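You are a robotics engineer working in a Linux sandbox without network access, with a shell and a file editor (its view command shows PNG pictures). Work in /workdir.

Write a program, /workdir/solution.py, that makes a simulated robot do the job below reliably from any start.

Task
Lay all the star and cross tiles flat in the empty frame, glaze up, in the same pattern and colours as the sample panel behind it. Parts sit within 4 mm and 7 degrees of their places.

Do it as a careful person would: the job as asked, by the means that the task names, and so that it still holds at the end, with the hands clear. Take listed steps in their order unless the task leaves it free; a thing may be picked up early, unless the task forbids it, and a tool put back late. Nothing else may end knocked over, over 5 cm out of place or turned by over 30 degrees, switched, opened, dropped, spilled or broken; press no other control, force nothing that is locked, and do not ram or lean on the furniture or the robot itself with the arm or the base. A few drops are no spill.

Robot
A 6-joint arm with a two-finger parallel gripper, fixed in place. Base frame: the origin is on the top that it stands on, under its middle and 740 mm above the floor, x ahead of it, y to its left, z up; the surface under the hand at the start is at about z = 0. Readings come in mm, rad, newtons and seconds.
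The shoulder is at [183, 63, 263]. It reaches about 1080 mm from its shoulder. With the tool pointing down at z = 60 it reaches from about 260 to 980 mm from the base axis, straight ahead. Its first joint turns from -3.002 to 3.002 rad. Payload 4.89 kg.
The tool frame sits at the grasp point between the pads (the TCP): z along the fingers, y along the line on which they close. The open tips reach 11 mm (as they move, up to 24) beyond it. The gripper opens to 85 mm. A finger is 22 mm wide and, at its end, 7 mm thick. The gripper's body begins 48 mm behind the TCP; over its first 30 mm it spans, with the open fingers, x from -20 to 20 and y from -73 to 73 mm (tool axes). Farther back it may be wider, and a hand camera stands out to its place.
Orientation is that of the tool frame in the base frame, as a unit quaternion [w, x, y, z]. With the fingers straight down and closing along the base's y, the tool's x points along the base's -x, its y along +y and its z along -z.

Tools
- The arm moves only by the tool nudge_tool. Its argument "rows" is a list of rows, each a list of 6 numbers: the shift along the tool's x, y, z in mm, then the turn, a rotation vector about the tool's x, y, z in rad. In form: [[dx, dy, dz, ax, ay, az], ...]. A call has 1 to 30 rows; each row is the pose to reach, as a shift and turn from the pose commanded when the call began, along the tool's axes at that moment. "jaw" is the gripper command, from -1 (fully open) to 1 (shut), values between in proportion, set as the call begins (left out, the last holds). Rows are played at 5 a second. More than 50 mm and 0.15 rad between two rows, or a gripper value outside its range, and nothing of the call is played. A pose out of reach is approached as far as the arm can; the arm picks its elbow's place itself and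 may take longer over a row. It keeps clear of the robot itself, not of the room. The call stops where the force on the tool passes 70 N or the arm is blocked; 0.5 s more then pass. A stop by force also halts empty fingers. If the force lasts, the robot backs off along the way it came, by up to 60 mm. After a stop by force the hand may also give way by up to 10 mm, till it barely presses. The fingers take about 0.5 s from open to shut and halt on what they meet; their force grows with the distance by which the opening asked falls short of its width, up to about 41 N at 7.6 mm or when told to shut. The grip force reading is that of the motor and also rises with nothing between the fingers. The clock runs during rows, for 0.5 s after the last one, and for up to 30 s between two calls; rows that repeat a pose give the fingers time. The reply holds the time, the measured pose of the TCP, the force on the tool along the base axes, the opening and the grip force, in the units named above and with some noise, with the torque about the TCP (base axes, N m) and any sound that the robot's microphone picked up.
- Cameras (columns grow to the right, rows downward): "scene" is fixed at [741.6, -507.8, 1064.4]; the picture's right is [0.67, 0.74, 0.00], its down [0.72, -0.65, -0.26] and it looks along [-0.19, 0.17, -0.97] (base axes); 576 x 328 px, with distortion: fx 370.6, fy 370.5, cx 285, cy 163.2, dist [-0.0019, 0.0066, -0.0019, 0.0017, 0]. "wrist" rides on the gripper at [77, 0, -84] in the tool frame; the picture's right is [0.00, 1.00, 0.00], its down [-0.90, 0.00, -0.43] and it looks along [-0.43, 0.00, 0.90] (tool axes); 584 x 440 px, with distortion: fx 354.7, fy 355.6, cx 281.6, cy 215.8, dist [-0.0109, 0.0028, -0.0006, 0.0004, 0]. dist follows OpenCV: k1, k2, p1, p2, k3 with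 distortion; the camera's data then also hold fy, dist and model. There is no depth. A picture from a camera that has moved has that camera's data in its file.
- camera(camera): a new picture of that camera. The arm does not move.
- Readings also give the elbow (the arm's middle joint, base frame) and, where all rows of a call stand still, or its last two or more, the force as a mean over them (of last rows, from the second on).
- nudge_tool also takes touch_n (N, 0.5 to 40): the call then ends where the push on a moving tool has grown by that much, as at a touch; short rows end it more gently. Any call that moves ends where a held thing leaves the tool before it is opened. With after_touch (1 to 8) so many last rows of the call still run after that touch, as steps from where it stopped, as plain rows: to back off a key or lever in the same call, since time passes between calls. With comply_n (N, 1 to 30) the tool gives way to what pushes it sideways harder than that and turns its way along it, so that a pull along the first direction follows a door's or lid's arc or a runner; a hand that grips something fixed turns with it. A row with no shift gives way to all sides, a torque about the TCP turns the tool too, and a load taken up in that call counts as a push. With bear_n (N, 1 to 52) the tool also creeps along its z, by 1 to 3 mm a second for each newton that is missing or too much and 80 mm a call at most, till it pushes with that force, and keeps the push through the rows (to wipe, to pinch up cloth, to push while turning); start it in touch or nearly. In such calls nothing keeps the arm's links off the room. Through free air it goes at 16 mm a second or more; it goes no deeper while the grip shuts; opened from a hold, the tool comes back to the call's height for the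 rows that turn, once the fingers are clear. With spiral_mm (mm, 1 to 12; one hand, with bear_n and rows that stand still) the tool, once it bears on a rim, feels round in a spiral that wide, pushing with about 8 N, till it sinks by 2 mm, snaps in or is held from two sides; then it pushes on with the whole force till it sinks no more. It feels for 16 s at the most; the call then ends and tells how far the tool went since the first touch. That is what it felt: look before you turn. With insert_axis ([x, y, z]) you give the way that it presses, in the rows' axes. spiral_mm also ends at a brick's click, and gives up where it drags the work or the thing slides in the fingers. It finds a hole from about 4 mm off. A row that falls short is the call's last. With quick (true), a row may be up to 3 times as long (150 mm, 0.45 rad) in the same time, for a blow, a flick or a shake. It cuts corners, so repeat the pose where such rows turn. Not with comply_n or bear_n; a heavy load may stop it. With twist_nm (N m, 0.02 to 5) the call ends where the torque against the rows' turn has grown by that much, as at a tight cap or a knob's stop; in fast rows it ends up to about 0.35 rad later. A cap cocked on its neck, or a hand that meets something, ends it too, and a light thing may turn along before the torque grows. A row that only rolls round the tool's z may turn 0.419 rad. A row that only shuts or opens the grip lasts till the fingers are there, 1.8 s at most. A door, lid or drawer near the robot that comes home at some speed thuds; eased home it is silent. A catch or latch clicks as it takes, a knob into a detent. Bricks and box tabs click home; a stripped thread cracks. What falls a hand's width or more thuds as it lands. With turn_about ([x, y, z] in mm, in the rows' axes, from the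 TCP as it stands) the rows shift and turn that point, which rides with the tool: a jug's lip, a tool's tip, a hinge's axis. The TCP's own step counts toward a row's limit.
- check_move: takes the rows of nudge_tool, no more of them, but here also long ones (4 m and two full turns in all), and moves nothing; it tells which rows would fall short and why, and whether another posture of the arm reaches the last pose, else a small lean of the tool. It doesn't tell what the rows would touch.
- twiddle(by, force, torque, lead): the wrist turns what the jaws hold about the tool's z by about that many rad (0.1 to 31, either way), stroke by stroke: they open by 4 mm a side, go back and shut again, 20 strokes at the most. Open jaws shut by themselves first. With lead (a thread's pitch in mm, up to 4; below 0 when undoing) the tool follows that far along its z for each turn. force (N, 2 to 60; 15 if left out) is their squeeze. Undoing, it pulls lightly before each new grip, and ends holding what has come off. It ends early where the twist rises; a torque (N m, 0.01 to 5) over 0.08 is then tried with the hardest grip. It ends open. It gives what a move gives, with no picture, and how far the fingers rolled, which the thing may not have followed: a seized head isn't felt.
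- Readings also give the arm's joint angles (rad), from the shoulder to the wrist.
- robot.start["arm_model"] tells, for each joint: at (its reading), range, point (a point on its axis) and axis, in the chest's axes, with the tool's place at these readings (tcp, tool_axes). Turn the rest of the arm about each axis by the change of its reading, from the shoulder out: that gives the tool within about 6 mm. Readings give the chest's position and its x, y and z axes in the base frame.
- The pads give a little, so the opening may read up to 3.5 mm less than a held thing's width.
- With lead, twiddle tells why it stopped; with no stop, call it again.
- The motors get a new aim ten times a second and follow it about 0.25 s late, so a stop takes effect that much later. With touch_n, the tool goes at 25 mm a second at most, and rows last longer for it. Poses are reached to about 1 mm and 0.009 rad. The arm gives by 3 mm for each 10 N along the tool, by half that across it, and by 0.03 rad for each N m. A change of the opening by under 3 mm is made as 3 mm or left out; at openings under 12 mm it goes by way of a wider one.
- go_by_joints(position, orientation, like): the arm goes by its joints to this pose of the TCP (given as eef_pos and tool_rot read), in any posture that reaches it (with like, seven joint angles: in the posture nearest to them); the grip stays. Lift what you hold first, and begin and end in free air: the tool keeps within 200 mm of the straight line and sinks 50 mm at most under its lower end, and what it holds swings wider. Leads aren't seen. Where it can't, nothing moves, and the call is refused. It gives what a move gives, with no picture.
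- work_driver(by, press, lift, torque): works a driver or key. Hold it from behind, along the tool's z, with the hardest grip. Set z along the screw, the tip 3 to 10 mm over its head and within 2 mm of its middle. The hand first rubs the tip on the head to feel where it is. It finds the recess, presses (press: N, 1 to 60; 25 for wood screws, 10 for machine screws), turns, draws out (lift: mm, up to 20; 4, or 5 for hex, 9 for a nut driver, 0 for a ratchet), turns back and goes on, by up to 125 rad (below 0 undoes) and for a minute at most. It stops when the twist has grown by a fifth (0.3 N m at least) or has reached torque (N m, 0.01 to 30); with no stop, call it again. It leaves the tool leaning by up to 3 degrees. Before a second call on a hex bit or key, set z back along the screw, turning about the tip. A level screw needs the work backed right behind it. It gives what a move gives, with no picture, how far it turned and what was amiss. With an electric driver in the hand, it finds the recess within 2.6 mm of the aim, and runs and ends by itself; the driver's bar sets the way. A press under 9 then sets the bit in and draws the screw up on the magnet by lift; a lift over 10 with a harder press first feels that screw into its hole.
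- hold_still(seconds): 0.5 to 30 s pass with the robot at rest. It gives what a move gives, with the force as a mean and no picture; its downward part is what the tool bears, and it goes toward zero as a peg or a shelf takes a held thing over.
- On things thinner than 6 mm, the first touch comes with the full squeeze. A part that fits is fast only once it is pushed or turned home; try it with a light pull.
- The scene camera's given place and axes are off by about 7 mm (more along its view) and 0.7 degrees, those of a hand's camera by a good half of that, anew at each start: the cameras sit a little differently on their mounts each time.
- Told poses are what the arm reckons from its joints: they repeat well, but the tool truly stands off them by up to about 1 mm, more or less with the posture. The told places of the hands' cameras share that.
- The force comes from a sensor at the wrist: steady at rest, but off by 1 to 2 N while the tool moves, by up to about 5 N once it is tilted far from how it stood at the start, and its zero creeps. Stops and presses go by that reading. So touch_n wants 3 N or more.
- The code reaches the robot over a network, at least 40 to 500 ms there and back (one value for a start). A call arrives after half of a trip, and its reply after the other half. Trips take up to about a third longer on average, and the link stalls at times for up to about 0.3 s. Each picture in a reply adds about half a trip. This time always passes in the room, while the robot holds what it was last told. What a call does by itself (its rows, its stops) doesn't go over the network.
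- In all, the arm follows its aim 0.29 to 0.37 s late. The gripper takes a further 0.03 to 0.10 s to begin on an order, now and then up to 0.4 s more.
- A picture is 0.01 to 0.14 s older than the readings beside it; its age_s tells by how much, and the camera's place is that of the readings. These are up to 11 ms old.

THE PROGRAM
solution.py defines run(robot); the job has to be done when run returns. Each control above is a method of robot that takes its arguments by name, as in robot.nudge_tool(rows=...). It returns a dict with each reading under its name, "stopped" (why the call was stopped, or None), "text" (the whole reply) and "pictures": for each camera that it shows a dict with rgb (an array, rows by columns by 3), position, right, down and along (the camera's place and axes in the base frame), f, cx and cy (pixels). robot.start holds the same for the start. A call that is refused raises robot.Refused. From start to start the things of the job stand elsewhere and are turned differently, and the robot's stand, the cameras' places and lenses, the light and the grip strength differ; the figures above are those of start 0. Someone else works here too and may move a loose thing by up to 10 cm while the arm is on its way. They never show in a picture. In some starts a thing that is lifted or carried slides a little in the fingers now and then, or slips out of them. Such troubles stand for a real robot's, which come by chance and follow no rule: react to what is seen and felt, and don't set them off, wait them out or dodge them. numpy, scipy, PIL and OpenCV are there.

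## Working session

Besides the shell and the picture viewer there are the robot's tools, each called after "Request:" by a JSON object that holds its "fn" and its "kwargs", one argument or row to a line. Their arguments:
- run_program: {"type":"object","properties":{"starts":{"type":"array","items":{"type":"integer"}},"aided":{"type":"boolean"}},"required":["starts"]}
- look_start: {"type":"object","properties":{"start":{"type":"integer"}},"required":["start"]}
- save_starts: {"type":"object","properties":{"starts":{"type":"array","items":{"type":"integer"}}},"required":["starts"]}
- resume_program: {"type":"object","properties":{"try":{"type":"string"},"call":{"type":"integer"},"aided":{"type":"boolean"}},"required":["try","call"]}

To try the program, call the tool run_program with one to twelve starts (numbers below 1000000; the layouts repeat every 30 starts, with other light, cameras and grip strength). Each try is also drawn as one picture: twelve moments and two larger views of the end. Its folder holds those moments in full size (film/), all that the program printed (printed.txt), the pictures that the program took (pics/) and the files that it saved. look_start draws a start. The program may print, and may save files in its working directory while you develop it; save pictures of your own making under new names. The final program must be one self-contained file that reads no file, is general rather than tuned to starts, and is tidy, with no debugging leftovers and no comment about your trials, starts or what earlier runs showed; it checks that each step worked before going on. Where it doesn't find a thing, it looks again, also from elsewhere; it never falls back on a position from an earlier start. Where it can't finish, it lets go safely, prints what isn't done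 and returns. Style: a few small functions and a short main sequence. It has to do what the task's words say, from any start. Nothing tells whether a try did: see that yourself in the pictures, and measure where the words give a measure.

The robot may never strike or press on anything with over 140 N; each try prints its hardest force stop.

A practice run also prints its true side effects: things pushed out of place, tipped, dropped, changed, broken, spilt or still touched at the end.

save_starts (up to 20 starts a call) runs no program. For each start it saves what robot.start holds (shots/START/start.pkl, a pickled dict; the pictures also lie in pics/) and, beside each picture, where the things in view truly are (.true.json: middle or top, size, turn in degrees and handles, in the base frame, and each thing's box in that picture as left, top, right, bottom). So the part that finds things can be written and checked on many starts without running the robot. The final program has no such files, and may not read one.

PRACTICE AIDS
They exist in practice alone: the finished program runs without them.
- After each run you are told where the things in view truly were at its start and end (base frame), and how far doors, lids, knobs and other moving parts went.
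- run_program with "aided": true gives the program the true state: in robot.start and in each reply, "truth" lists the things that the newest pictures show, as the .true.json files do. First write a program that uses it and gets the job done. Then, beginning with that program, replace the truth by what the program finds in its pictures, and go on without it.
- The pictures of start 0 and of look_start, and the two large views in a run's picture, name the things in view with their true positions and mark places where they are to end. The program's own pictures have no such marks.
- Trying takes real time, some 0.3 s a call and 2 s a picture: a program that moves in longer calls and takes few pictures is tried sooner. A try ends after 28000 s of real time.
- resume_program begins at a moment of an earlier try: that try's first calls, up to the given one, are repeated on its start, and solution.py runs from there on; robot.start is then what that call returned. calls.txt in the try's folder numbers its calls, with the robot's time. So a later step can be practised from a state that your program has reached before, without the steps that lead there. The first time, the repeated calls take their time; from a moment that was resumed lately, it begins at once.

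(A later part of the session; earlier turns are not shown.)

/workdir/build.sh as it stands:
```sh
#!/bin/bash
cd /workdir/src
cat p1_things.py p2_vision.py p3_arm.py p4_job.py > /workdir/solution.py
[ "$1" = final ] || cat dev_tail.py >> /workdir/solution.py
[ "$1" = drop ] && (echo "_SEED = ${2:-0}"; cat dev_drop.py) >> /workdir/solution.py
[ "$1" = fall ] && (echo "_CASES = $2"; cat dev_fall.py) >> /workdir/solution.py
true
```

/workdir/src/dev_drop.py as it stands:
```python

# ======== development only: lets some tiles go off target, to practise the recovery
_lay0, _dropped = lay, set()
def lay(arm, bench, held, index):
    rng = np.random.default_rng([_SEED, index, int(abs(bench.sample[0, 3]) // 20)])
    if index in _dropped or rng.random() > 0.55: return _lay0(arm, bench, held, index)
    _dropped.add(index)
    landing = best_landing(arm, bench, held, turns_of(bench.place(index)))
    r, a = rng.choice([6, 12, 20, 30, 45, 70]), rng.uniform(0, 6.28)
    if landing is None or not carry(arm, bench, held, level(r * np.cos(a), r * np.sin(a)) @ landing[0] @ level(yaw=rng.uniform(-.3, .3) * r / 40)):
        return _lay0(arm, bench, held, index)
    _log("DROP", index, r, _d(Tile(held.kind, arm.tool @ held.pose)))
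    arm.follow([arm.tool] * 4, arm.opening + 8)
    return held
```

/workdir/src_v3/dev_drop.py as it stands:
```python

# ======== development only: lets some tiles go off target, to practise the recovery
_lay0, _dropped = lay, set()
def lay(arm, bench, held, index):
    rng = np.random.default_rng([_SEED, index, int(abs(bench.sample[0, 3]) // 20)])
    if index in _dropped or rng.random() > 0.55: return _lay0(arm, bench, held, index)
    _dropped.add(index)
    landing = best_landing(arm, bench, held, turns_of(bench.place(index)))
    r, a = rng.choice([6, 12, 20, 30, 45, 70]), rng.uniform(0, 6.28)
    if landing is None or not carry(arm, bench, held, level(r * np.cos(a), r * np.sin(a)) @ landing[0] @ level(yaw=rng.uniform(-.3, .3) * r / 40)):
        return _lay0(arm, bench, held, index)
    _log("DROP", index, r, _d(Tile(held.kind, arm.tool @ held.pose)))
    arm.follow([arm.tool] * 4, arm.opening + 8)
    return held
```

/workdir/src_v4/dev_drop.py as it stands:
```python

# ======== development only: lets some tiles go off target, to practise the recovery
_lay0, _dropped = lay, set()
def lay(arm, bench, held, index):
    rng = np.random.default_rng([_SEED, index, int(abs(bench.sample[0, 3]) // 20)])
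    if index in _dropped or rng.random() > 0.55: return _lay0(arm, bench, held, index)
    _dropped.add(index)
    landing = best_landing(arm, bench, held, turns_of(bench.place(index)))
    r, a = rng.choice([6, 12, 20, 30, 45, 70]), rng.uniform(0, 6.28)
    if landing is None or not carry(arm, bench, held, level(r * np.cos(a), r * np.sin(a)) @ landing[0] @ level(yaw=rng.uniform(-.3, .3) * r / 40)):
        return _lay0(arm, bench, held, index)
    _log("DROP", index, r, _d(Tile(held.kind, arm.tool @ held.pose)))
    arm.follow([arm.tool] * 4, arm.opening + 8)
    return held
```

Request:
{"fn": "run_program", "kwargs": {
  "starts": [14]
}}

```text
start 14: the program ran to its end; ended at 327 s after 151 calls; force stops 0; side effects: none; picture: runs/017_start14/film.png
truly, at the start (base frame, mm): tile frame middle [536.0, 219.0, 13.0], turned 1.0 degrees; corner tile middle [408.0, 383.0, 7.0], turned -64.0 degrees; corner tile middle [493.0, 373.0, 7.0], turned 22.0 degrees; corner tile middle [570.0, 399.0, 7.0], turned 17.0 degrees; corner tile middle [658.0, 399.0, 7.0], turned 7.0 degrees; edge tile middle [734.0, 267.0, 7.0], turned -5.0 degrees; edge tile middle [730.0, 337.0, 7.0], turned 0.0 degrees; edge tile middle [758.0, 413.0, 7.0], turned 21.0 degrees; edge tile middle [891.0, 255.0, 7.0], turned -2.0 degrees; edge tile middle [860.0, 331.0, 7.0], turned 159.0 degrees; edge tile middle [868.0, 414.0, 7.0], turned -18.0 degrees; white star tile middle [206.0, 259.0, 7.0], turned -11.0 degrees; yellow star tile middle [317.0, 129.0, 7.0], turned -18.0 degrees; blue star tile middle [315.0, 370.0, 7.0], turned 17.0 degrees; blue star tile middle [197.0, 149.0, 7.0], turned 4.0 degrees; yellow star tile middle [279.0, 481.0, 7.0],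 turned 22.0 degrees
truly, at the end (base frame, mm): tile frame middle [536.0, 219.0, 13.0], turned 1.0 degrees; corner tile middle [408.0, 383.0, 7.0], turned -64.0 degrees; corner tile middle [493.0, 373.0, 7.0], turned 22.0 degrees; corner tile middle [570.0, 399.0, 7.0], turned 17.0 degrees; corner tile middle [658.0, 399.0, 7.0], turned 7.0 degrees; edge tile middle [790.0, 208.0, 7.0], turned -150.0 degrees; edge tile middle [730.0, 337.0, 7.0], turned 0.0 degrees; edge tile middle [758.0, 413.0, 7.0], turned 21.0 degrees; edge tile middle [891.0, 255.0, 7.0], turned -2.0 degrees; edge tile middle [860.0, 331.0, 7.0], turned 159.0 degrees; edge tile middle [868.0, 414.0, 7.0], turned -18.0 degrees; white star tile middle [206.0, 259.0, 7.0], turned -11.0 degrees; yellow star tile middle [317.0, 129.0, 7.0], turned -18.0 degrees; blue star tile middle [240.0, 354.0, 7.0], turned 38.0 degrees; blue star tile middle [197.0, 149.0, 7.0], turned 4.0 degrees; yellow star tile middle [279.0, 481.0, 7.0], turned 22.0 degrees
cross@@[794.5  54.8  12. ] low5.0 tip180 down-0 n75']
[92 196s]     fit 0.0 cross@@[795.   54.1   7. ] low-0.0 tip180 down-0 n75 0.92
[92 196s]     fit None cross@@[795.   54.1   5.7] low-4.2 tip176 down-7 n82 0.88
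[92 196s]     fit 0.0 cross@@[795.1  54.    7. ] low-0.0 tip180 down-0 n75 0.92
[92 196s]     fit None cross@@[795.2  54.3   6.1] low-5.2 tip173 down-28 n104 0.88
[92 196s] FALLEN cross@@[794.5  54.8  12. ] low5.0 tip180 down-0 n75 -> cross@@[795.   54.1   7. ] low-0.0 tip180 down-0 n75
[100 222s]   set aside cross@@[748.3 111.1  28.8] low1.4 tip90 down-45 n120
[105 227s]     fit 0.0 cross@@[748.9 111.3  27.3] low0.0 tip90 down45 n120 0.92
[105 227s]     fit None cross@@[749.  111.2  27.9] low0.4 tip91 down45 n120 0.87
[105 227s]     fit 0.0 cross@@[748.9 111.3  27.3] low0.0 tip90 down45 n120 0.92
[105 227s]     fit None cross@@[749.  111.2  28. ] low0.5 tip90 down45 n120 0.87
[105 227s] FALLEN cross@@[748.3 111.1  28.8] low1.4 tip90 down-45 n120 -> cross@@[748.9 111.3  27.3] low0.0 tip90 down45 n120
[113 247s] LOOK_FOR [755.5  98.7 124.5] {'cross': 1} -> {} ['cross@[877.6 143.1  14. ] y56.4 s0.0', 'edge@[779.4 224.4  14. ] y-149.7 s0.0', 'cross@[764.2  84.2  14. ] y75.1 s0.0']
[113 247s] RESULT cross 1 {} []
[123 272s]   set aside blue@@[234.6 375.2  36.7] low0.9 tip90 down-23 n-29
[130 286s] UPSET blue@@[234.6 375.2  36.7] low0.9 tip90 down-23 n-29 over
[132 288s] LOOK_FOR [240.7 371.8  36.7] {'blue': 1} -> {} ['corner@[383.  391.9  14. ] y-63.9 s0.0', 'white@[314.9 260.4  14. ] y10.9 s0.0', 'white@[206.3 260.1  14. ] y33.4 s0.0', 'yellow@[279.3 481.3  14. ] y22.3 s0.0', 'blue@@[270.7 357.9  12. ] low5.0 tip180 down-0 n0']
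[136 293s]     fit 0.0 blue@@[271.5 355.2   7. ] low0.0 tip180 down-0 n38 0.92
[136 293s]     fit None blue@@[271.6 355.2   6.2] low-3.1 tip176 down-31 n69 0.87
[136 293s]     fit 0.0 blue@@[271.5 355.3   7. ] low0.0 tip180 down-0 n-7 0.92
[136 293s]     fit None blue@@[271.7 355.1   5.1] low-3.9 tip177 down-92 n85 0.88
[136 293s] FALLEN blue@@[270.7 357.9  12. ] low5.0 tip180 down-0 n0 -> blue@@[271.5 355.2   7. ] low0.0 tip180 down-0 n38
[144 319s]   set aside blue@@[204.3 374.5  37. ] low1.3 tip90 down-158 n151
[149 324s] FALLEN blue@@[204.3 374.5  37. ] low1.3 tip90 down-158 n151 -> None
[151 327s] LOOK_FOR [198.2 378.   37. ] {'blue': 1} -> {} ['white@[206.3 260.1  14. ] y33.4 s0.0', 'yellow@[279.3 481.3  14. ] y22.3 s0.0', 'blue@[240.4 354.2  14. ] y38.1 s0.0']
[151 327s] RESULT blue 1 {} []
[151 327s] real 266 cpu 49
```

```bash
cd /workdir; grep -v "    fit" runs/017_start14/printed.txt | cut -c1-230
```

```text
[8 14s] calib [-1.  -1.6 -1.   3.1  1.1 -1. ] [536.4 218.5   0. ] 0.68 1.0 4
[10 17s] sample [ -2.5 310.7 132.4  62.   -0.5  -0.7] ['white', 'yellow', 'blue', 'blue', 'yellow', 'white']
[20 40s] survey 18 {}
[31 69s]   set aside edge@@[746.6 170.7  15.7] low1.1 tip90 down-90 n-59
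[38 84s] UPSET edge@@[746.6 170.7  15.7] low1.1 tip90 down-90 n-59 over
[40 85s] LOOK_FOR [750.2 164.7  15.8] {'edge': 1} -> {} ['cross@[877.6 143.1  14. ] y56.4 s0.0', 'cross@[714.9  28.7  14. ] y5.1 s0.0', 'edge@@[758.5 153.4  12. ] low5.0 tip180 down-0 n-150']
[44 88s] FALLEN edge@@[758.5 153.4  12. ] low5.0 tip180 down-0 n-150 -> edge@@[758.7 152.2   7. ] low-0.0 tip180 down-0 n-149
[54 121s]   set aside edge@@[776.5 231.   16.1] low1.5 tip90 down-90 n121
[59 127s] FALLEN edge@@[776.5 231.   16.1] low1.5 tip90 down-90 n121 -> edge@@[776.1 230.8  14.5] low0.0 tip90 down-90 n121
[67 148s] LOOK_FOR [783.1 218.6 107.7] {'edge': 1} -> {} ['edge@[891.3 234.7  14. ] y-1.8 s0.0', 'edge@[730.3 316.8  14. ] y-0.5 s0.0', 'cross@[877.6 143.1  14. ] y56.4 s0.0', 'edge@[779.4 224.4  14. ] y-149.7 s0.0']
[67 148s] RESULT edge 1 {} []
[69 152s] no upset grasp corner@[482.9 347.2  14. ] y21.8 s0.0
[69 152s] RESULT corner 1 {} []
[79 174s]   set aside cross@@[778.1  81.9  28.3] low0.9 tip90 down-45 n-60
[86 189s] UPSET cross@@[778.1  81.9  28.3] low0.9 tip90 down-45 n-60 over
[88 191s] LOOK_FOR [781.6  75.8  28.3] {'cross': 1} -> {} ['cross@[877.6 143.1  14. ] y56.4 s0.0', 'edge@[779.4 224.4  14. ] y-149.7 s0.0', 'cross@@[794.5  54.8  12. ] low5.0 tip180 down-0 n75']
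[92 196s] FALLEN cross@@[794.5  54.8  12. ] low5.0 tip180 down-0 n75 -> cross@@[795.   54.1   7. ] low-0.0 tip180 down-0 n75
[100 222s]   set aside cross@@[748.3 111.1  28.8] low1.4 tip90 down-45 n120
[105 227s] FALLEN cross@@[748.3 111.1  28.8] low1.4 tip90 down-45 n120 -> cross@@[748.9 111.3  27.3] low0.0 tip90 down45 n120
[113 247s] LOOK_FOR [755.5  98.7 124.5] {'cross': 1} -> {} ['cross@[877.6 143.1  14. ] y56.4 s0.0', 'edge@[779.4 224.4  14. ] y-149.7 s0.0', 'cross@[764.2  84.2  14. ] y75.1 s0.0']
[113 247s] RESULT cross 1 {} []
[123 272s]   set aside blue@@[234.6 375.2  36.7] low0.9 tip90 down-23 n-29
[130 286s] UPSET blue@@[234.6 375.2  36.7] low0.9 tip90 down-23 n-29 over
[132 288s] LOOK_FOR [240.7 371.8  36.7] {'blue': 1} -> {} ['corner@[383.  391.9  14. ] y-63.9 s0.0', 'white@[314.9 260.4  14. ] y10.9 s0.0', 'white@[206.3 260.1  14. ] y33.4 s0.0', 'yellow@[279.3 481.3  14. ] y22.3 s0.0', 'blue@@[
[136 293s] FALLEN blue@@[270.7 357.9  12. ] low5.0 tip180 down-0 n0 -> blue@@[271.5 355.2   7. ] low0.0 tip180 down-0 n38
[144 319s]   set aside blue@@[204.3 374.5  37. ] low1.3 tip90 down-158 n151
[149 324s] FALLEN blue@@[204.3 374.5  37. ] low1.3 tip90 down-158 n151 -> None
[151 327s] LOOK_FOR [198.2 378.   37. ] {'blue': 1} -> {} ['white@[206.3 260.1  14. ] y33.4 s0.0', 'yellow@[279.3 481.3  14. ] y22.3 s0.0', 'blue@[240.4 354.2  14. ] y38.1 s0.0']
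[151 327s] RESULT blue 1 {} []
[151 327s] real 266 cpu 49
```

View /workdir/runs/017_start14/film.png

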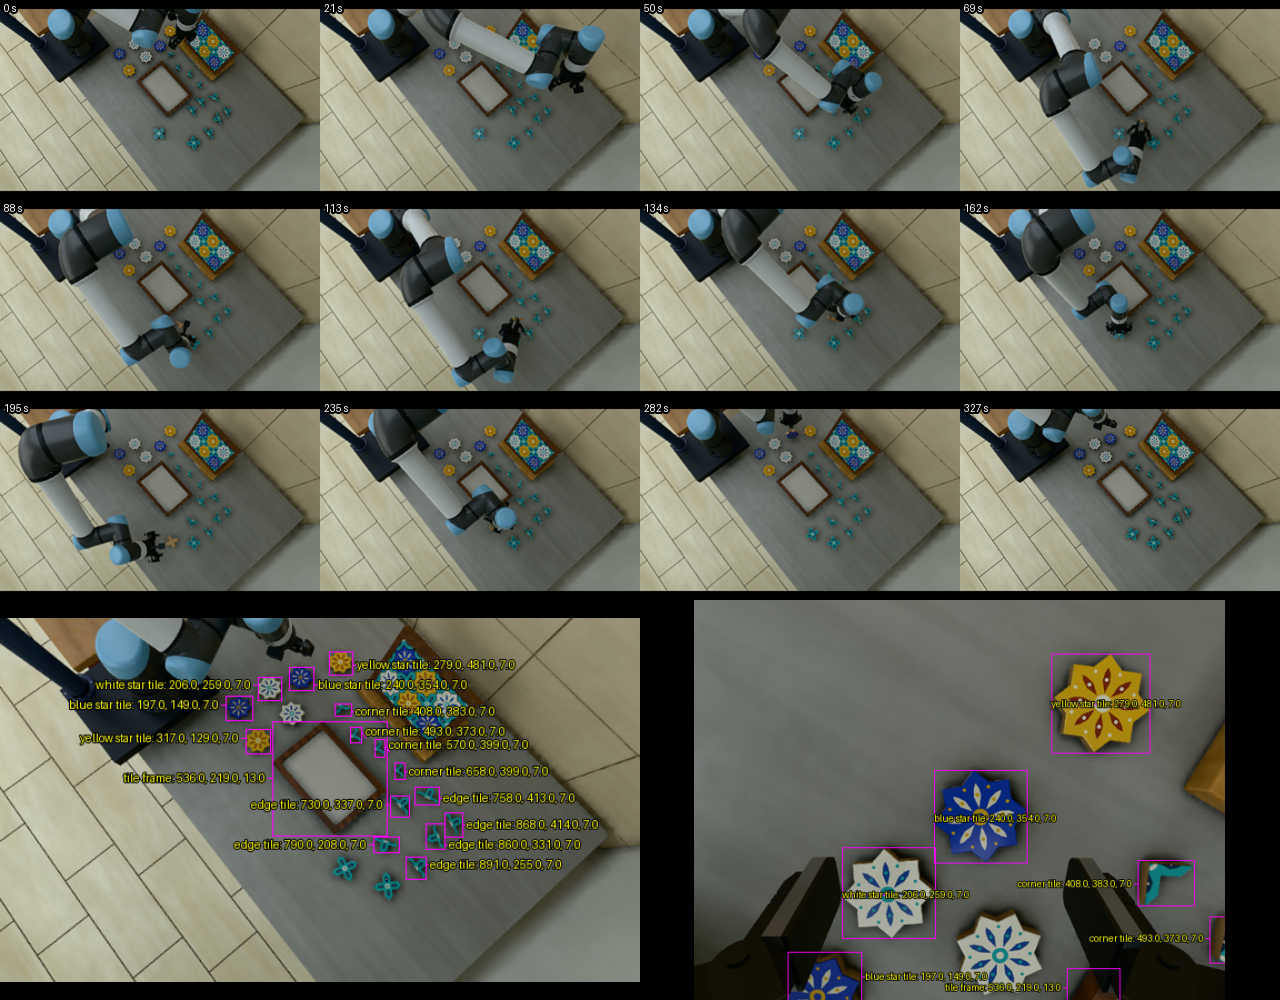

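```bash
cd /workdir; mkdir -p src_v5; cp src/*.py src_v5/; ./build.sh
```

```text
(no output)
```

Request:
{"fn": "run_program", "kwargs": {
  "starts": [15,16,18,38]
}}

```text
start 15: the program ran to its end; ended at 512 s after 319 calls; force stops 0; side effects: none; picture: runs/018_start15/film.png
truly, at the start (base frame, mm): tile frame middle [305.0, 528.0, 13.0], turned 93.0 degrees; corner tile middle [156.0, 403.0, 7.0], turned 104.0 degrees; corner tile middle [158.0, 487.0, 7.0], turned 98.0 degrees; corner tile middle [154.0, 570.0, 7.0], turned 107.0 degrees; corner tile middle [136.0, 677.0, 7.0], turned 98.0 degrees; edge tile middle [354.0, 757.0, 7.0], turned 96.0 degrees; edge tile middle [288.0, 727.0, 7.0], turned 90.0 degrees; edge tile middle [197.0, 742.0, 7.0], turned 85.0 degrees; edge tile middle [297.0, 905.0, 7.0], turned 91.0 degrees; edge tile middle [216.0, 849.0, 7.0], turned 74.0 degrees; edge tile middle [54.0, 794.0, 7.0], turned 72.0 degrees; white star tile middle [294.0, 187.0, 7.0], turned 90.0 degrees; yellow star tile middle [503.0, 362.0, 7.0], turned 81.0 degrees; blue star tile middle [179.0, 316.0, 7.0], turned 88.0 degrees; blue star tile middle [425.0, 170.0, 7.0], turned 66.0 degrees; yellow star tile middle [191.0, 164.0, 7.0], turned 106.0 degrees
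truly, at the end (base frame, mm): tile frame middle [305.0, 528.0, 13.0], turned 93.0 degrees; corner tile middle [239.0, 625.0, 23.0], turned -87.0 degrees; corner tile middle [361.0, 631.0, 23.0], turned -177.0 degrees; corner tile middle [371.0, 431.0, 23.0], turned 93.0 degrees; corner tile middle [252.0, 424.0, 23.0], turned 2.0 degrees; edge tile middle [248.0, 485.0, 23.0], turned -87.0 degrees; edge tile middle [312.0, 427.0, 23.0], turned 3.0 degrees; edge tile middle [369.0, 491.0, 23.0], turned 93.0 degrees; edge tile middle [300.0, 628.0, 23.0], turned -176.0 degrees; edge tile middle [364.0, 571.0, 23.0], turned 93.0 degrees; edge tile middle [244.0, 565.0, 23.0], turned -87.0 degrees; white star tile middle [350.0, 450.0, 23.0], turned 139.0 degrees; yellow star tile middle [266.0, 525.0, 23.0], turned 93.0 degrees; blue star tile middle [341.0, 609.0, 23.0], turned 94.0 degrees; blue star tile middle [271.0, 446.0, 23.0], turned 93.0 degrees; yellow star tile middle [345.0, 530.0, 23.0], turned 139.0 degrees
1.0/0.0
[159 266s] pick edge@[ 74.7 787.6  14. ] y72.0 s0.0 cost 0.0 w 21.4 got 21.6 tilt 0 direct True
[161 272s]   held [ 0.2  0.7  0.  -0.   0.   0. ] 21.6
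[167 280s]   -> 7 ok 7:0.7/0.2
[173 290s] pick edge@[318.4 904.8  14. ] y90.7 s0.0 cost 20.6 w 37.6 got 37.5 tilt 10 direct False
[176 298s]   set aside edge@[263.  856.2  14.8] y93.3 s0.1
[176 298s]   -> 6 OPEN 
[182 308s] pick edge@[263.  856.2  14.8] y93.3 s0.1 cost 0.0 w 21.4 got 21.6 tilt 0 direct True
[185 317s]   held [ 0.1  1.   0.   0.  -0.   0. ] 21.6
[191 326s]   -> 6 ok 6:0.7/0.1
[197 337s] pick cross@[496.9 863.   14. ] y-0.5 s0.0 cost 17.8 w 52.3 got 54.5 tilt 26 direct False
[200 345s]   set aside cross@[430.6 806.   14.3] y3.5 s0.3
[200 345s]   -> 11 OPEN 
[206 353s] pick cross@[430.6 806.   14.3] y3.5 s0.3 cost 0.0 w 52.3 got 51.5 tilt 0 direct True
[208 356s]   held [ 0.4  0.2  0.   0.  -0.  -0. ] 51.5
[217 367s]   -> 11 ok 11:0.3/0.2
[223 376s] pick white@[309.7 282.2  14. ] y3.1 s0.0 cost 0.0 w 77.2 got 77.3 tilt 0 direct True
[225 379s]   held [-0.1 -0.6  0.   0.  -0.  -0.1] 77.3
[231 387s]   -> 17 ok 17:1.0/0.2
[237 397s] pick blue@[179.3 315.6  14. ] y-1.7 s0.0 cost 0.0 w 77.2 got 77.3 tilt 0 direct True
[239 399s]   held [ 0.2 -0.   0.   0.  -0.  -0. ] 77.3
[245 407s]   -> 14 ok 14:0.9/0.2
[251 416s] pick yellow@[504.3 360.9  14. ] y35.5 s0.0 cost 0.0 w 77.2 got 77.3 tilt 0 direct True
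[253 419s]   held [ 0.4 -0.8  0.  -0.  -0.  -0. ] 77.3
[260 428s]   -> 16 ok 16:0.7/0.0
[266 438s] pick white@[295.6 185.9  14. ] y-0.2 s0.0 cost 0.3 w 77.2 got 77.3 tilt 0 direct True
[268 440s]   held [-0.3 -0.4  0.  -0.  -0.   0.1] 77.3
[274 448s]   -> 12 ok 12:0.6/0.4
[280 457s] pick blue@[426.  169.3  14. ] y21.5 s0.0 cost 0.0 w 77.2 got 77.3 tilt 0 direct True
[282 460s]   held [ 0.2  0.3  0.   0.  -0.  -0. ] 77.3
[292 471s]   -> 15 ok 15:0.6/0.1
[298 480s] pick yellow@[192.5 163.7  14. ] y16.4 s0.0 cost 18.1 w 77.2 got 77.3 tilt 30 direct False
[301 489s]   set aside yellow@[252.  253.7  14.8] y33.5 s0.1
[301 489s]   -> 13 OPEN 
[307 498s] pick yellow@[252.  253.7  14.8] y33.5 s0.1 cost 0.0 w 77.2 got 77.3 tilt 0 direct True
[309 500s]   held [-0.1 -0.6  0.  -0.  -0.  -0.1] 77.3
[315 508s]   -> 13 ok 13:0.7/0.4
[319 512s] inspect 18 0:0.6/0.0 1:1.2/0.5 2:0.5/0.2 3:1.4/1.1 4:0.8/0.2 5:1.4/0.0 6:0.6/0.3 7:1.0/0.0 8:0.4/0.6 9:1.3/0.2 10:0.6/0.1 11:0.5/0.2 12:0.7/0.4 13:0.8/0.5 14:0.9/0.2 15:0.4/0.1 16:0.6/0.1 17:1.0/0.3
All tiles lie in the frame as in the sample.
[319 512s] real 423 cpu 27

start 16: the program ran to its end; ended at 586 s after 366 calls; force stops 1, the hardest at 124 N; side effects: none; picture: runs/018_start16/film.png
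truly, at the start (base frame, mm): tile frame middle [562.0, -176.0, 13.0], turned -44.0 degrees; corner tile middle [595.0, 16.0, 7.0], turned -42.0 degrees; corner tile middle [638.0, -51.0, 7.0], turned -46.0 degrees; corner tile middle [717.0, -101.0, 7.0], turned -25.0 degrees; corner tile middle [767.0, -139.0, 7.0], turned -62.0 degrees; edge tile middle [757.0, -307.0, 7.0], turned -40.0 degrees; edge tile middle [808.0, -265.0, 7.0], turned -35.0 degrees; edge tile middle [846.0, -188.0, 7.0], turned -33.0 degrees; edge tile middle [835.0, -421.0, 7.0], turned -18.0 degrees; edge tile middle [887.0, -340.0, 7.0], turned -60.0 degrees; edge tile middle [974.0, -156.0, 7.0], turned -74.0 degrees; white star tile middle [364.0, 68.0, 7.0], turned -42.0 degrees; yellow star tile middle [287.0, -170.0, 7.0], turned -72.0 degrees; blue star tile middle [547.0, 80.0, 7.0], turned -39.0 degrees; blue star tile middle [252.0, -44.0, 7.0], turned -58.0 degrees; yellow star tile middle [466.0, 162.0, 7.0], turned -37.0 degrees
truly, at the end (base frame, mm): tile frame middle [562.0, -176.0, 13.0], turned -44.0 degrees; corner tile middle [676.0, -204.0, 23.0], turned 136.0 degrees; corner tile middle [592.0, -290.0, 23.0], turned 46.0 degrees; corner tile middle [448.0, -150.0, 23.0], turned -44.0 degrees; corner tile middle [532.0, -63.0, 23.0], turned -135.0 degrees; edge tile middle [490.0, -107.0, 23.0], turned -135.0 degrees; edge tile middle [491.0, -192.0, 23.0], turned -44.0 degrees; edge tile middle [550.0, -248.0, 23.0], turned -44.0 degrees; edge tile middle [632.0, -162.0, 23.0], turned 135.0 degrees; edge tile middle [575.0, -106.0, 23.0], turned 136.0 degrees; edge tile middle [635.0, -246.0, 23.0], turned 46.0 degrees; white star tile middle [478.0,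 -151.0, 23.0], turned -89.0 degrees; yellow star tile middle [589.0, -148.0, 23.0], turned -45.0 degrees; blue star tile middle [593.0, -262.0, 23.0], turned -89.0 degrees; blue star tile middle [532.0, -93.0, 23.0], turned -44.0 degrees; yellow star tile middle [533.0, -206.0, 23.0], turned -89.0 degrees
row 1: the arm would meet the robot's body; short by 7.0 mm and 0.0 rad)
[276 448s] TEXT out of reach, approached as far as the arm can: row 1 (row 1: the arm would meet the robot's body; short by 7.0 mm and 0.0 rad)
[277 449s] TEXT out of reach, approached as far as the arm can: row 1 (row 1: the arm would meet the robot's body; short by 7.0 mm and 0.0 rad)
[278 450s] TEXT out of reach, approached as far as the arm can: row 1 (row 1: the arm would meet the robot's body; short by 7.0 mm and 0.0 rad)
[279 452s] STOP stopped in row 1: the force on the tool passed its limit at 124 N (the readings are from after the stop); the  [288.9, -172.8, 37.9] [2.5, -2.1, 9.5] 0.0
[281 456s] pick yellow@[ 287.3 -171.    14. ] y18.2 s0.0 FAILED
[281 456s]   -> 16 OPEN 
[283 457s] CLOSE yellow@[ 286.9 -170.9   14. ] y18.1 s0.0 -> None
[283 457s] pick yellow@[ 286.9 -170.9   14. ] y18.1 s0.0 FAILED
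[283 457s]   -> 16 OPEN 
[289 469s] pick white@[364.4  68.4  14. ] y2.8 s0.0 cost 0.0 w 77.2 got 77.2 tilt 0 direct True
[291 472s]   held [-0.9  0.5  0.  -0.  -0.   0.1] 77.2
[297 480s]   -> 12 ok 12:2.0/0.2
[303 491s] pick yellow@[ 245.2 -145.9   14. ] y19.6 s0.0 cost 16.9 w 77.2 got 77.2 tilt 18 direct False
[306 499s]   set aside yellow@[ 273.4 -216.9   15.2] y16.0 s0.2
[306 499s]   -> 16 OPEN 12:2.0/0.2
[313 509s] pick yellow@[ 273.4 -216.9   15.2] y16.0 s0.2 cost 0.0 w 77.2 got 77.2 tilt 0 direct True
[315 512s]   held [ 0.2  0.1  0.   0.   0.  -0.1] 77.2
[318 517s] STOP stopped in row 7: the force on the tool changed by as much as was asked; the commanded pose now lies on the ro [589.8, -148.4, 44.9] [1.0, -0.9, 0.8] 77.2
[322 521s]   -> 16 ok 16:1.1/0.5
[329 532s] pick blue@[253.4 -45.1  14. ] y32.0 s0.0 cost 18.9 w 77.2 got 77.2 tilt 26 direct False
[332 540s]   set aside blue@[376.2 -24.7  14.7] y46.0 s0.3
[332 540s]   -> 15 OPEN 
[338 549s] pick blue@[376.2 -24.7  14.7] y46.0 s0.3 cost 0.0 w 77.2 got 77.2 tilt 0 direct True
[340 552s]   held [ 0.6  0.4  0.   0.  -0.   0.1] 77.2
[346 559s]   -> 15 ok 15:1.3/0.0
[352 569s] pick yellow@[467.2 162.2  14. ] y8.3 s0.0 cost 0.0 w 77.2 got 77.2 tilt 0 direct True
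[354 572s]   held [ 0.1  1.2  0.  -0.   0.  -0. ] 77.2
[362 582s]   -> 13 ok 13:2.3/0.2
[366 586s] inspect 18 0:1.3/0.0 1:0.7/0.1 2:1.8/0.1 3:0.8/0.4 4:0.8/0.1 5:1.0/0.3 6:1.5/0.2 7:1.7/0.1 8:1.6/0.5 9:0.7/0.3 10:1.9/0.1 11:1.1/1.2 12:1.9/0.1 13:1.9/0.0 14:1.6/0.4 15:1.5/0.1 16:1.2/0.5 17:1.9/0.4
All tiles lie in the frame as in the sample.
[366 586s] real 470 cpu 31

start 18: the program ran to its end; ended at 542 s after 312 calls; force stops 0; side effects: none; picture: runs/018_start18/film.png
truly, at the start (base frame, mm): tile frame middle [192.0, 553.0, 13.0], turned 44.0 degrees; corner tile middle [-2.0, 588.0, 7.0], turned 71.0 degrees; corner tile middle [27.0, 655.0, 7.0], turned 49.0 degrees; corner tile middle [107.0, 684.0, 7.0], turned -108.0 degrees; corner tile middle [152.0, 752.0, 7.0], turned -15.0 degrees; edge tile middle [301.0, 748.0, 7.0], turned 39.0 degrees; edge tile middle [248.0, 783.0, 7.0], turned 44.0 degrees; edge tile middle [166.0, 892.0, 7.0], turned 37.0 degrees; edge tile middle [434.0, 806.0, 7.0], turned -147.0 degrees; edge tile middle [352.0, 834.0, 7.0], turned 28.0 degrees; edge tile middle [283.0, 945.0, 7.0], turned -125.0 degrees; white star tile middle [-74.0, 364.0, 7.0], turned 53.0 degrees; yellow star tile middle [87.0, 353.0, 7.0], turned 26.0 degrees; blue star tile middle [-75.0, 527.0, 7.0], turned 67.0 degrees; blue star tile middle [11.0, 277.0, 7.0], turned 53.0 degrees; yellow star tile middle [-200.0, 432.0, 7.0], turned 29.0 degrees
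truly, at the end (base frame, mm): tile frame middle [192.0, 553.0, 13.0], turned 44.0 degrees; corner tile middle [222.0, 665.0, 23.0], turned -138.0 degrees; corner tile middle [306.0, 579.0, 23.0], turned 134.0 degrees; corner tile middle [160.0, 441.0, 23.0], turned 43.0 degrees; corner tile middle [78.0, 527.0, 23.0], turned -45.0 degrees; edge tile middle [119.0, 484.0, 23.0], turned -46.0 degrees; edge tile middle [204.0, 482.0, 23.0], turned 44.0 degrees; edge tile middle [262.0, 537.0, 23.0], turned 44.0 degrees; edge tile middle [178.0, 624.0, 23.0], turned -136.0 degrees; edge tile middle [121.0, 569.0, 23.0], turned -136.0 degrees; edge tile middle [263.0, 623.0, 23.0], turned 134.0 degrees; white star tile middle [161.0, 469.0, 23.0], turned 44.0 degrees; yellow star tile middle [163.0, 581.0, 23.0], turned 44.0 degrees; blue star tile middle [276.0, 580.0, 23.0], turned 44.0 degrees; blue star tile middle [106.0, 527.0, 23.0], turned 44.0 degrees; yellow star tile middle [218.0, 524.0, 23.0], turned -1.0 degrees
.1
[147 261s] pick cross@[494.6 637.1  14. ] y54.8 s0.0 cost 0.0 w 52.3 got 51.6 tilt 0 direct True
[149 264s]   held [ 0.5  0.7  0.  -0.   0.  -0.2] 51.6
[155 273s]   -> 11 ok 11:0.8/0.3
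[162 289s] pick edge@[177.2 876.1  14. ] y37.5 s0.0 cost 4.4 w 21.4 got 21.6 tilt 0 direct True
[164 292s]   held [ 0.6 -0.7  0.   0.  -0.   0.2] 21.6
[171 302s]   -> 5 ok 5:0.5/0.2
[178 317s] pick edge@[422.7 822.1  14. ] y-146.9 s0.0 cost 0.0 w 21.4 got 21.6 tilt 0 direct True
[180 320s]   held [-0.1 -0.3  0.   0.   0.   0. ] 21.6
[187 331s]   -> 7 ok 7:0.2/0.2
[194 344s] pick edge@[265.8 956.1  14. ] y-124.5 s0.0 cost 21.7 w 37.6 got 37.6 tilt 26 direct False
[197 352s]   set aside edge@[263.  866.9  14.4] y-135.8 s0.0
[197 352s]   -> 6 OPEN 
[204 364s] pick edge@[263.  866.9  14.4] y-135.8 s0.0 cost 2.0 w 21.4 got 21.6 tilt 0 direct True
[206 368s]   held [-0.6  0.5  0.  -0.  -0.   0.1] 21.1
[212 378s]   -> 6 ok 6:0.6/0.4
[218 389s] pick white@[  1.1 436.6  14. ] y11.6 s0.0 cost 0.0 w 77.2 got 77.2 tilt 0 direct True
[220 392s]   held [ 0.5 -0.7  0.   0.  -0.   0.1] 77.2
[226 401s]   -> 17 ok 17:1.3/0.8
[232 412s] pick yellow@[ 87.2 352.8  14. ] y25.9 s0.0 cost 0.0 w 77.2 got 77.2 tilt 0 direct True
[234 415s]   held [ 0.4 -0.   0.  -0.  -0.  -0. ] 77.2
[240 424s]   -> 16 ok 16:1.3/0.2
[246 435s] pick blue@[-75.1 526.3  14. ] y22.6 s0.0 cost 0.0 w 77.2 got 77.2 tilt 0 direct True
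[248 438s]   held [-0.1  0.1  0.   0.  -0.   0.1] 77.2
[254 446s]   -> 14 ok 14:0.6/0.1
[260 458s] pick white@[-74.5 364.1  14. ] y8.1 s0.0 cost 0.0 w 77.2 got 77.2 tilt 0 direct True
[262 460s]   held [ 0.8 -0.1  0.   0.  -0.  -0. ] 77.2
[270 471s]   -> 12 ok 12:0.9/0.1
[276 482s] pick blue@[ 11.2 276.6  14. ] y7.9 s0.0 cost 16.0 w 77.2 got 77.2 tilt 10 direct False
[279 490s]   set aside blue@[ 10.6 351.   16.5] y13.9 s0.3
[279 490s]   -> 15 OPEN 
[285 500s] pick blue@[ 10.6 351.   16.5] y13.9 s0.3 cost 0.0 w 77.2 got 77.2 tilt 0 direct True
[287 502s]   held [ 0.5 -0.   0.   0.   0.  -0. ] 77.2
[293 511s]   -> 15 ok 15:0.3/0.0
[299 524s] pick yellow@[-200.6  432.1   14. ] y29.2 s0.0 cost 0.0 w 77.2 got 77.2 tilt 0 direct True
[301 527s]   held [-0.5 -0.4  0.   0.  -0.  -0. ] 77.2
[308 537s]   -> 13 ok 13:0.7/0.2
[312 542s] inspect 18 0:1.2/0.5 1:0.4/0.2 2:1.6/1.3 3:0.5/0.5 4:0.5/0.0 5:1.2/0.2 6:0.7/0.6 7:1.2/0.3 8:0.4/0.5 9:0.1/0.0 10:0.6/0.2 11:1.5/0.2 12:1.0/0.2 13:0.9/0.1 14:0.7/0.1 15:0.3/0.1 16:1.4/0.2 17:1.5/0.7
All tiles lie in the frame as in the sample.
[312 542s] real 432 cpu 27

start 38: the program ran to its end; ended at 1192 s after 836 calls; force stops 0; side effects: none; picture: runs/018_start38/film.png
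truly, at the start (base frame, mm): tile frame middle [478.0, 210.0, 13.0], turned -1.0 degrees; corner tile middle [424.0, 395.0, 7.0], turned 47.0 degrees; corner tile middle [523.0, 377.0, 7.0], turned -64.0 degrees; corner tile middle [593.0, 357.0, 7.0], turned -6.0 degrees; edge tile middle [698.0, 264.0, 7.0], turned 10.0 degrees; edge tile middle [680.0, 341.0, 7.0], turned 1.0 degrees; edge tile middle [668.0, 437.0, 7.0], turned 40.0 degrees; edge tile middle [840.0, 233.0, 7.0], turned 2.0 degrees; edge tile middle [805.0, 311.0, 7.0], turned -17.0 degrees; edge tile middle [824.0, 445.0, 7.0], turned -23.0 degrees; white star tile middle [110.0, 259.0, 7.0], turned 2.0 degrees; yellow star tile middle [344.0, 32.0, 7.0], turned 1.0 degrees; blue star tile middle [263.0, 366.0, 7.0], turned 0.0 degrees; blue star tile middle [234.0, 118.0, 7.0], turned 29.0 degrees; yellow star tile middle [155.0, 465.0, 7.0], turned 3.0 degrees; white star tile middle [223.0, 237.0, 7.0], turned 26.0 degrees
truly, at the end (base frame, mm): tile frame middle [479.0, 210.0, 13.0], turned -2.0 degrees; corner tile middle [562.0, 134.0, 23.0], turned -122.0 degrees; corner tile middle [579.0, 145.0, 23.0], turned 88.0 degrees; corner tile middle [380.0, 272.0, 23.0], turned -92.0 degrees; corner tile middle [376.0, 151.0, 23.0], turned -2.0 degrees; edge tile middle [379.0, 212.0, 23.0], turned -91.0 degrees; edge tile middle [436.0, 151.0, 23.0], turned -2.0 degrees; edge tile middle [440.0, 271.0, 23.0], turned 179.0 degrees; edge tile middle [505.0, 47.0, 7.0], turned 0.0 degrees; edge tile middle [520.0, 269.0, 23.0], turned 179.0 degrees; edge tile middle [579.0, 207.0, 23.0], turned 87.0 degrees; white star tile middle [398.0, 173.0, 23.0], turned -46.0 degrees; yellow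 star tile middle [480.0, 250.0, 23.0], turned 44.0 degrees; blue star tile middle [687.0, 154.0, 7.0], turned -62.0 degrees; blue star tile middle [399.0, 251.0, 23.0], turned 43.0 degrees; yellow star tile middle [477.0, 170.0, 23.0], turned -46.0 degrees
77s]   -> 5 OPEN 1:2.1/0.1
[756 1089s] pick blue@[685.2 154.3  14.9] y28.3 s0.1 cost 1.4 w 77.2 got 77.1 tilt 0 direct True
[758 1091s]   held [ 0.5 -0.2  0.  -0.   0.  -0.1] 77.1
[761 1095s] STOP stopped in row 6: the force on the tool changed by as much as was asked; the commanded pose now lies on the ro [559.1, 168.7, 52.4] [0.4, 0.1, 0.6] 77.1
[765 1098s]   held [-0.  0.  0. -0.  0.  0.] 77.1
[768 1102s] STOP stopped in row 6: the force on the tool changed by as much as was asked; the commanded pose now lies on the ro [558.0, 167.8, 52.5] [-0.3, 0.4, 0.7] 77.1
[772 1106s]   held [ 0. -0.  0. -0.  0. -0.] 77.1
[776 1111s] STOP stopped in row 5: the force on the tool changed by as much as was asked; the commanded pose now lies on the ro [559.0, 168.6, 52.3] [0.1, 0.1, 0.7] 77.1
[780 1114s]   held [ 0. -0.  0. -0.  0.  0.] 77.1
[783 1118s] STOP stopped in row 6: the force on the tool changed by as much as was asked; the commanded pose now lies on the ro [558.3, 168.9, 52.3] [0.4, 0.6, 0.4] 77.1
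[785 1120s]   LAY FAILED 14 77.1
[788 1129s]   set aside blue@[686.2 154.4  15.1] y28.6 s0.3
[790 1130s]   -> 14 OPEN 1:2.1/0.1
[798 1147s] pick blue@[686.2 154.4  15.1] y28.6 s0.3 cost 2.0 w 77.2 got 77.1 tilt 0 direct True
[800 1149s]   held [-0.   0.1 -0.   0.  -0.  -0.5] 77.1
[803 1154s] STOP stopped in row 6: the force on the tool changed by as much as was asked; the commanded pose now lies on the ro [558.3, 168.8, 51.8] [0.6, 0.4, 0.5] 77.1
[807 1157s]   held [-0.  0. -0. -0.  0.  0.] 77.1
[810 1161s] STOP stopped in row 6: the force on the tool changed by as much as was asked; the commanded pose now lies on the ro [559.0, 169.0, 51.6] [0.3, 0.5, 0.6] 77.1
[814 1165s]   held [ 0.  0. -0. -0.  0. -0.] 77.1
[818 1170s] STOP stopped in row 5: the force on the tool changed by as much as was asked; the commanded pose now lies on the ro [558.7, 168.6, 51.5] [-0.2, 0.1, 1.0] 77.1
[822 1173s]   held [ 0.  0. -0. -0.  0. -0.] 77.1
[825 1177s] STOP stopped in row 7: the force on the tool changed by as much as was asked; the commanded pose now lies on the ro [557.9, 168.3, 51.4] [0.1, 0.0, 0.4] 77.1
[827 1179s]   LAY FAILED 14 77.1
[830 1188s]   set aside blue@[686.2 153.8  14.9] y28.5 s0.0
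[832 1189s]   -> 14 OPEN 
[836 1192s] inspect 15 0:0.5/0.1 1:2.0/0.0 3:0.7/0.0 4:1.1/0.0 6:0.5/1.1 7:0.6/0.3 8:0.2/0.5 9:0.6/0.3 10:1.3/0.2 11:0.3/0.1 12:0.6/0.2 13:0.3/0.0 15:0.7/0.2 16:0.5/0.7 17:0.3/0.6
Not done: tiles not in place: corner, edge, blue
[836 1192s] real 1085 cpu 69
```

```bash
cd /workdir; grep -n -B8 -A6 "124 N" runs/018_start16/printed.txt | cut -c1-260; sed -n 268,283p runs/018_start16/calls.txt | cut -c1-260
```

```text
52-[259 426s] pick blue@[547.2  79.1  14. ] y6.5 s0.0 cost 0.0 w 77.2 got 77.2 tilt 0 direct True
53-[261 429s]   held [-1.   0.2  0.  -0.  -0.  -0. ] 77.2
54-[269 438s]   -> 14 ok 14:1.6/0.4
55-[274 446s] TEXT out of reach, approached as far as the arm can: row 10 (row 10: the arm would meet the robot's body; short by 5.0 mm and 0.0 rad)
56-[275 447s] TEXT out of reach, approached as far as the arm can: row 1 (row 1: the arm would meet the robot's body; short by 7.0 mm and 0.0 rad)
57-[276 448s] TEXT out of reach, approached as far as the arm can: row 1 (row 1: the arm would meet the robot's body; short by 7.0 mm and 0.0 rad)
58-[277 449s] TEXT out of reach, approached as far as the arm can: row 1 (row 1: the arm would meet the robot's body; short by 7.0 mm and 0.0 rad)
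59-[278 450s] TEXT out of reach, approached as far as the arm can: row 1 (row 1: the arm would meet the robot's body; short by 7.0 mm and 0.0 rad)
60:[279 452s] STOP stopped in row 1: the force on the tool passed its limit at 124 N (the readings are from after the stop); the  [288.9, -172.8, 37.9] [2.5, -2.1, 9.5] 0.0
61-[281 456s] pick yellow@[ 287.3 -171.    14. ] y18.2 s0.0 FAILED
62-[281 456s]   -> 16 OPEN 
63-[283 457s] CLOSE yellow@[ 286.9 -170.9   14. ] y18.1 s0.0 -> None
64-[283 457s] pick yellow@[ 286.9 -170.9   14. ] y18.1 s0.0 FAILED
65-[283 457s]   -> 16 OPEN 
66-[289 469s] pick white@[364.4  68.4  14. ] y2.8 s0.0 cost 0.0 w 77.2 got 77.2 tilt 0 direct True
268 438.2 s nudge_tool
269 438.3 s camera
270 441.2 s nudge_tool
271 441.4 s camera
272 441.9 s check_move
273 443.4 s nudge_tool
274 446.2 s nudge_tool
275 447.1 s nudge_tool
276 448.0 s nudge_tool
277 449.0 s nudge_tool
278 449.9 s nudge_tool
279 451.6 s nudge_tool
280 452.7 s hold_still
281 455.6 s nudge_tool
282 456.9 s nudge_tool
283 457.1 s camera
```

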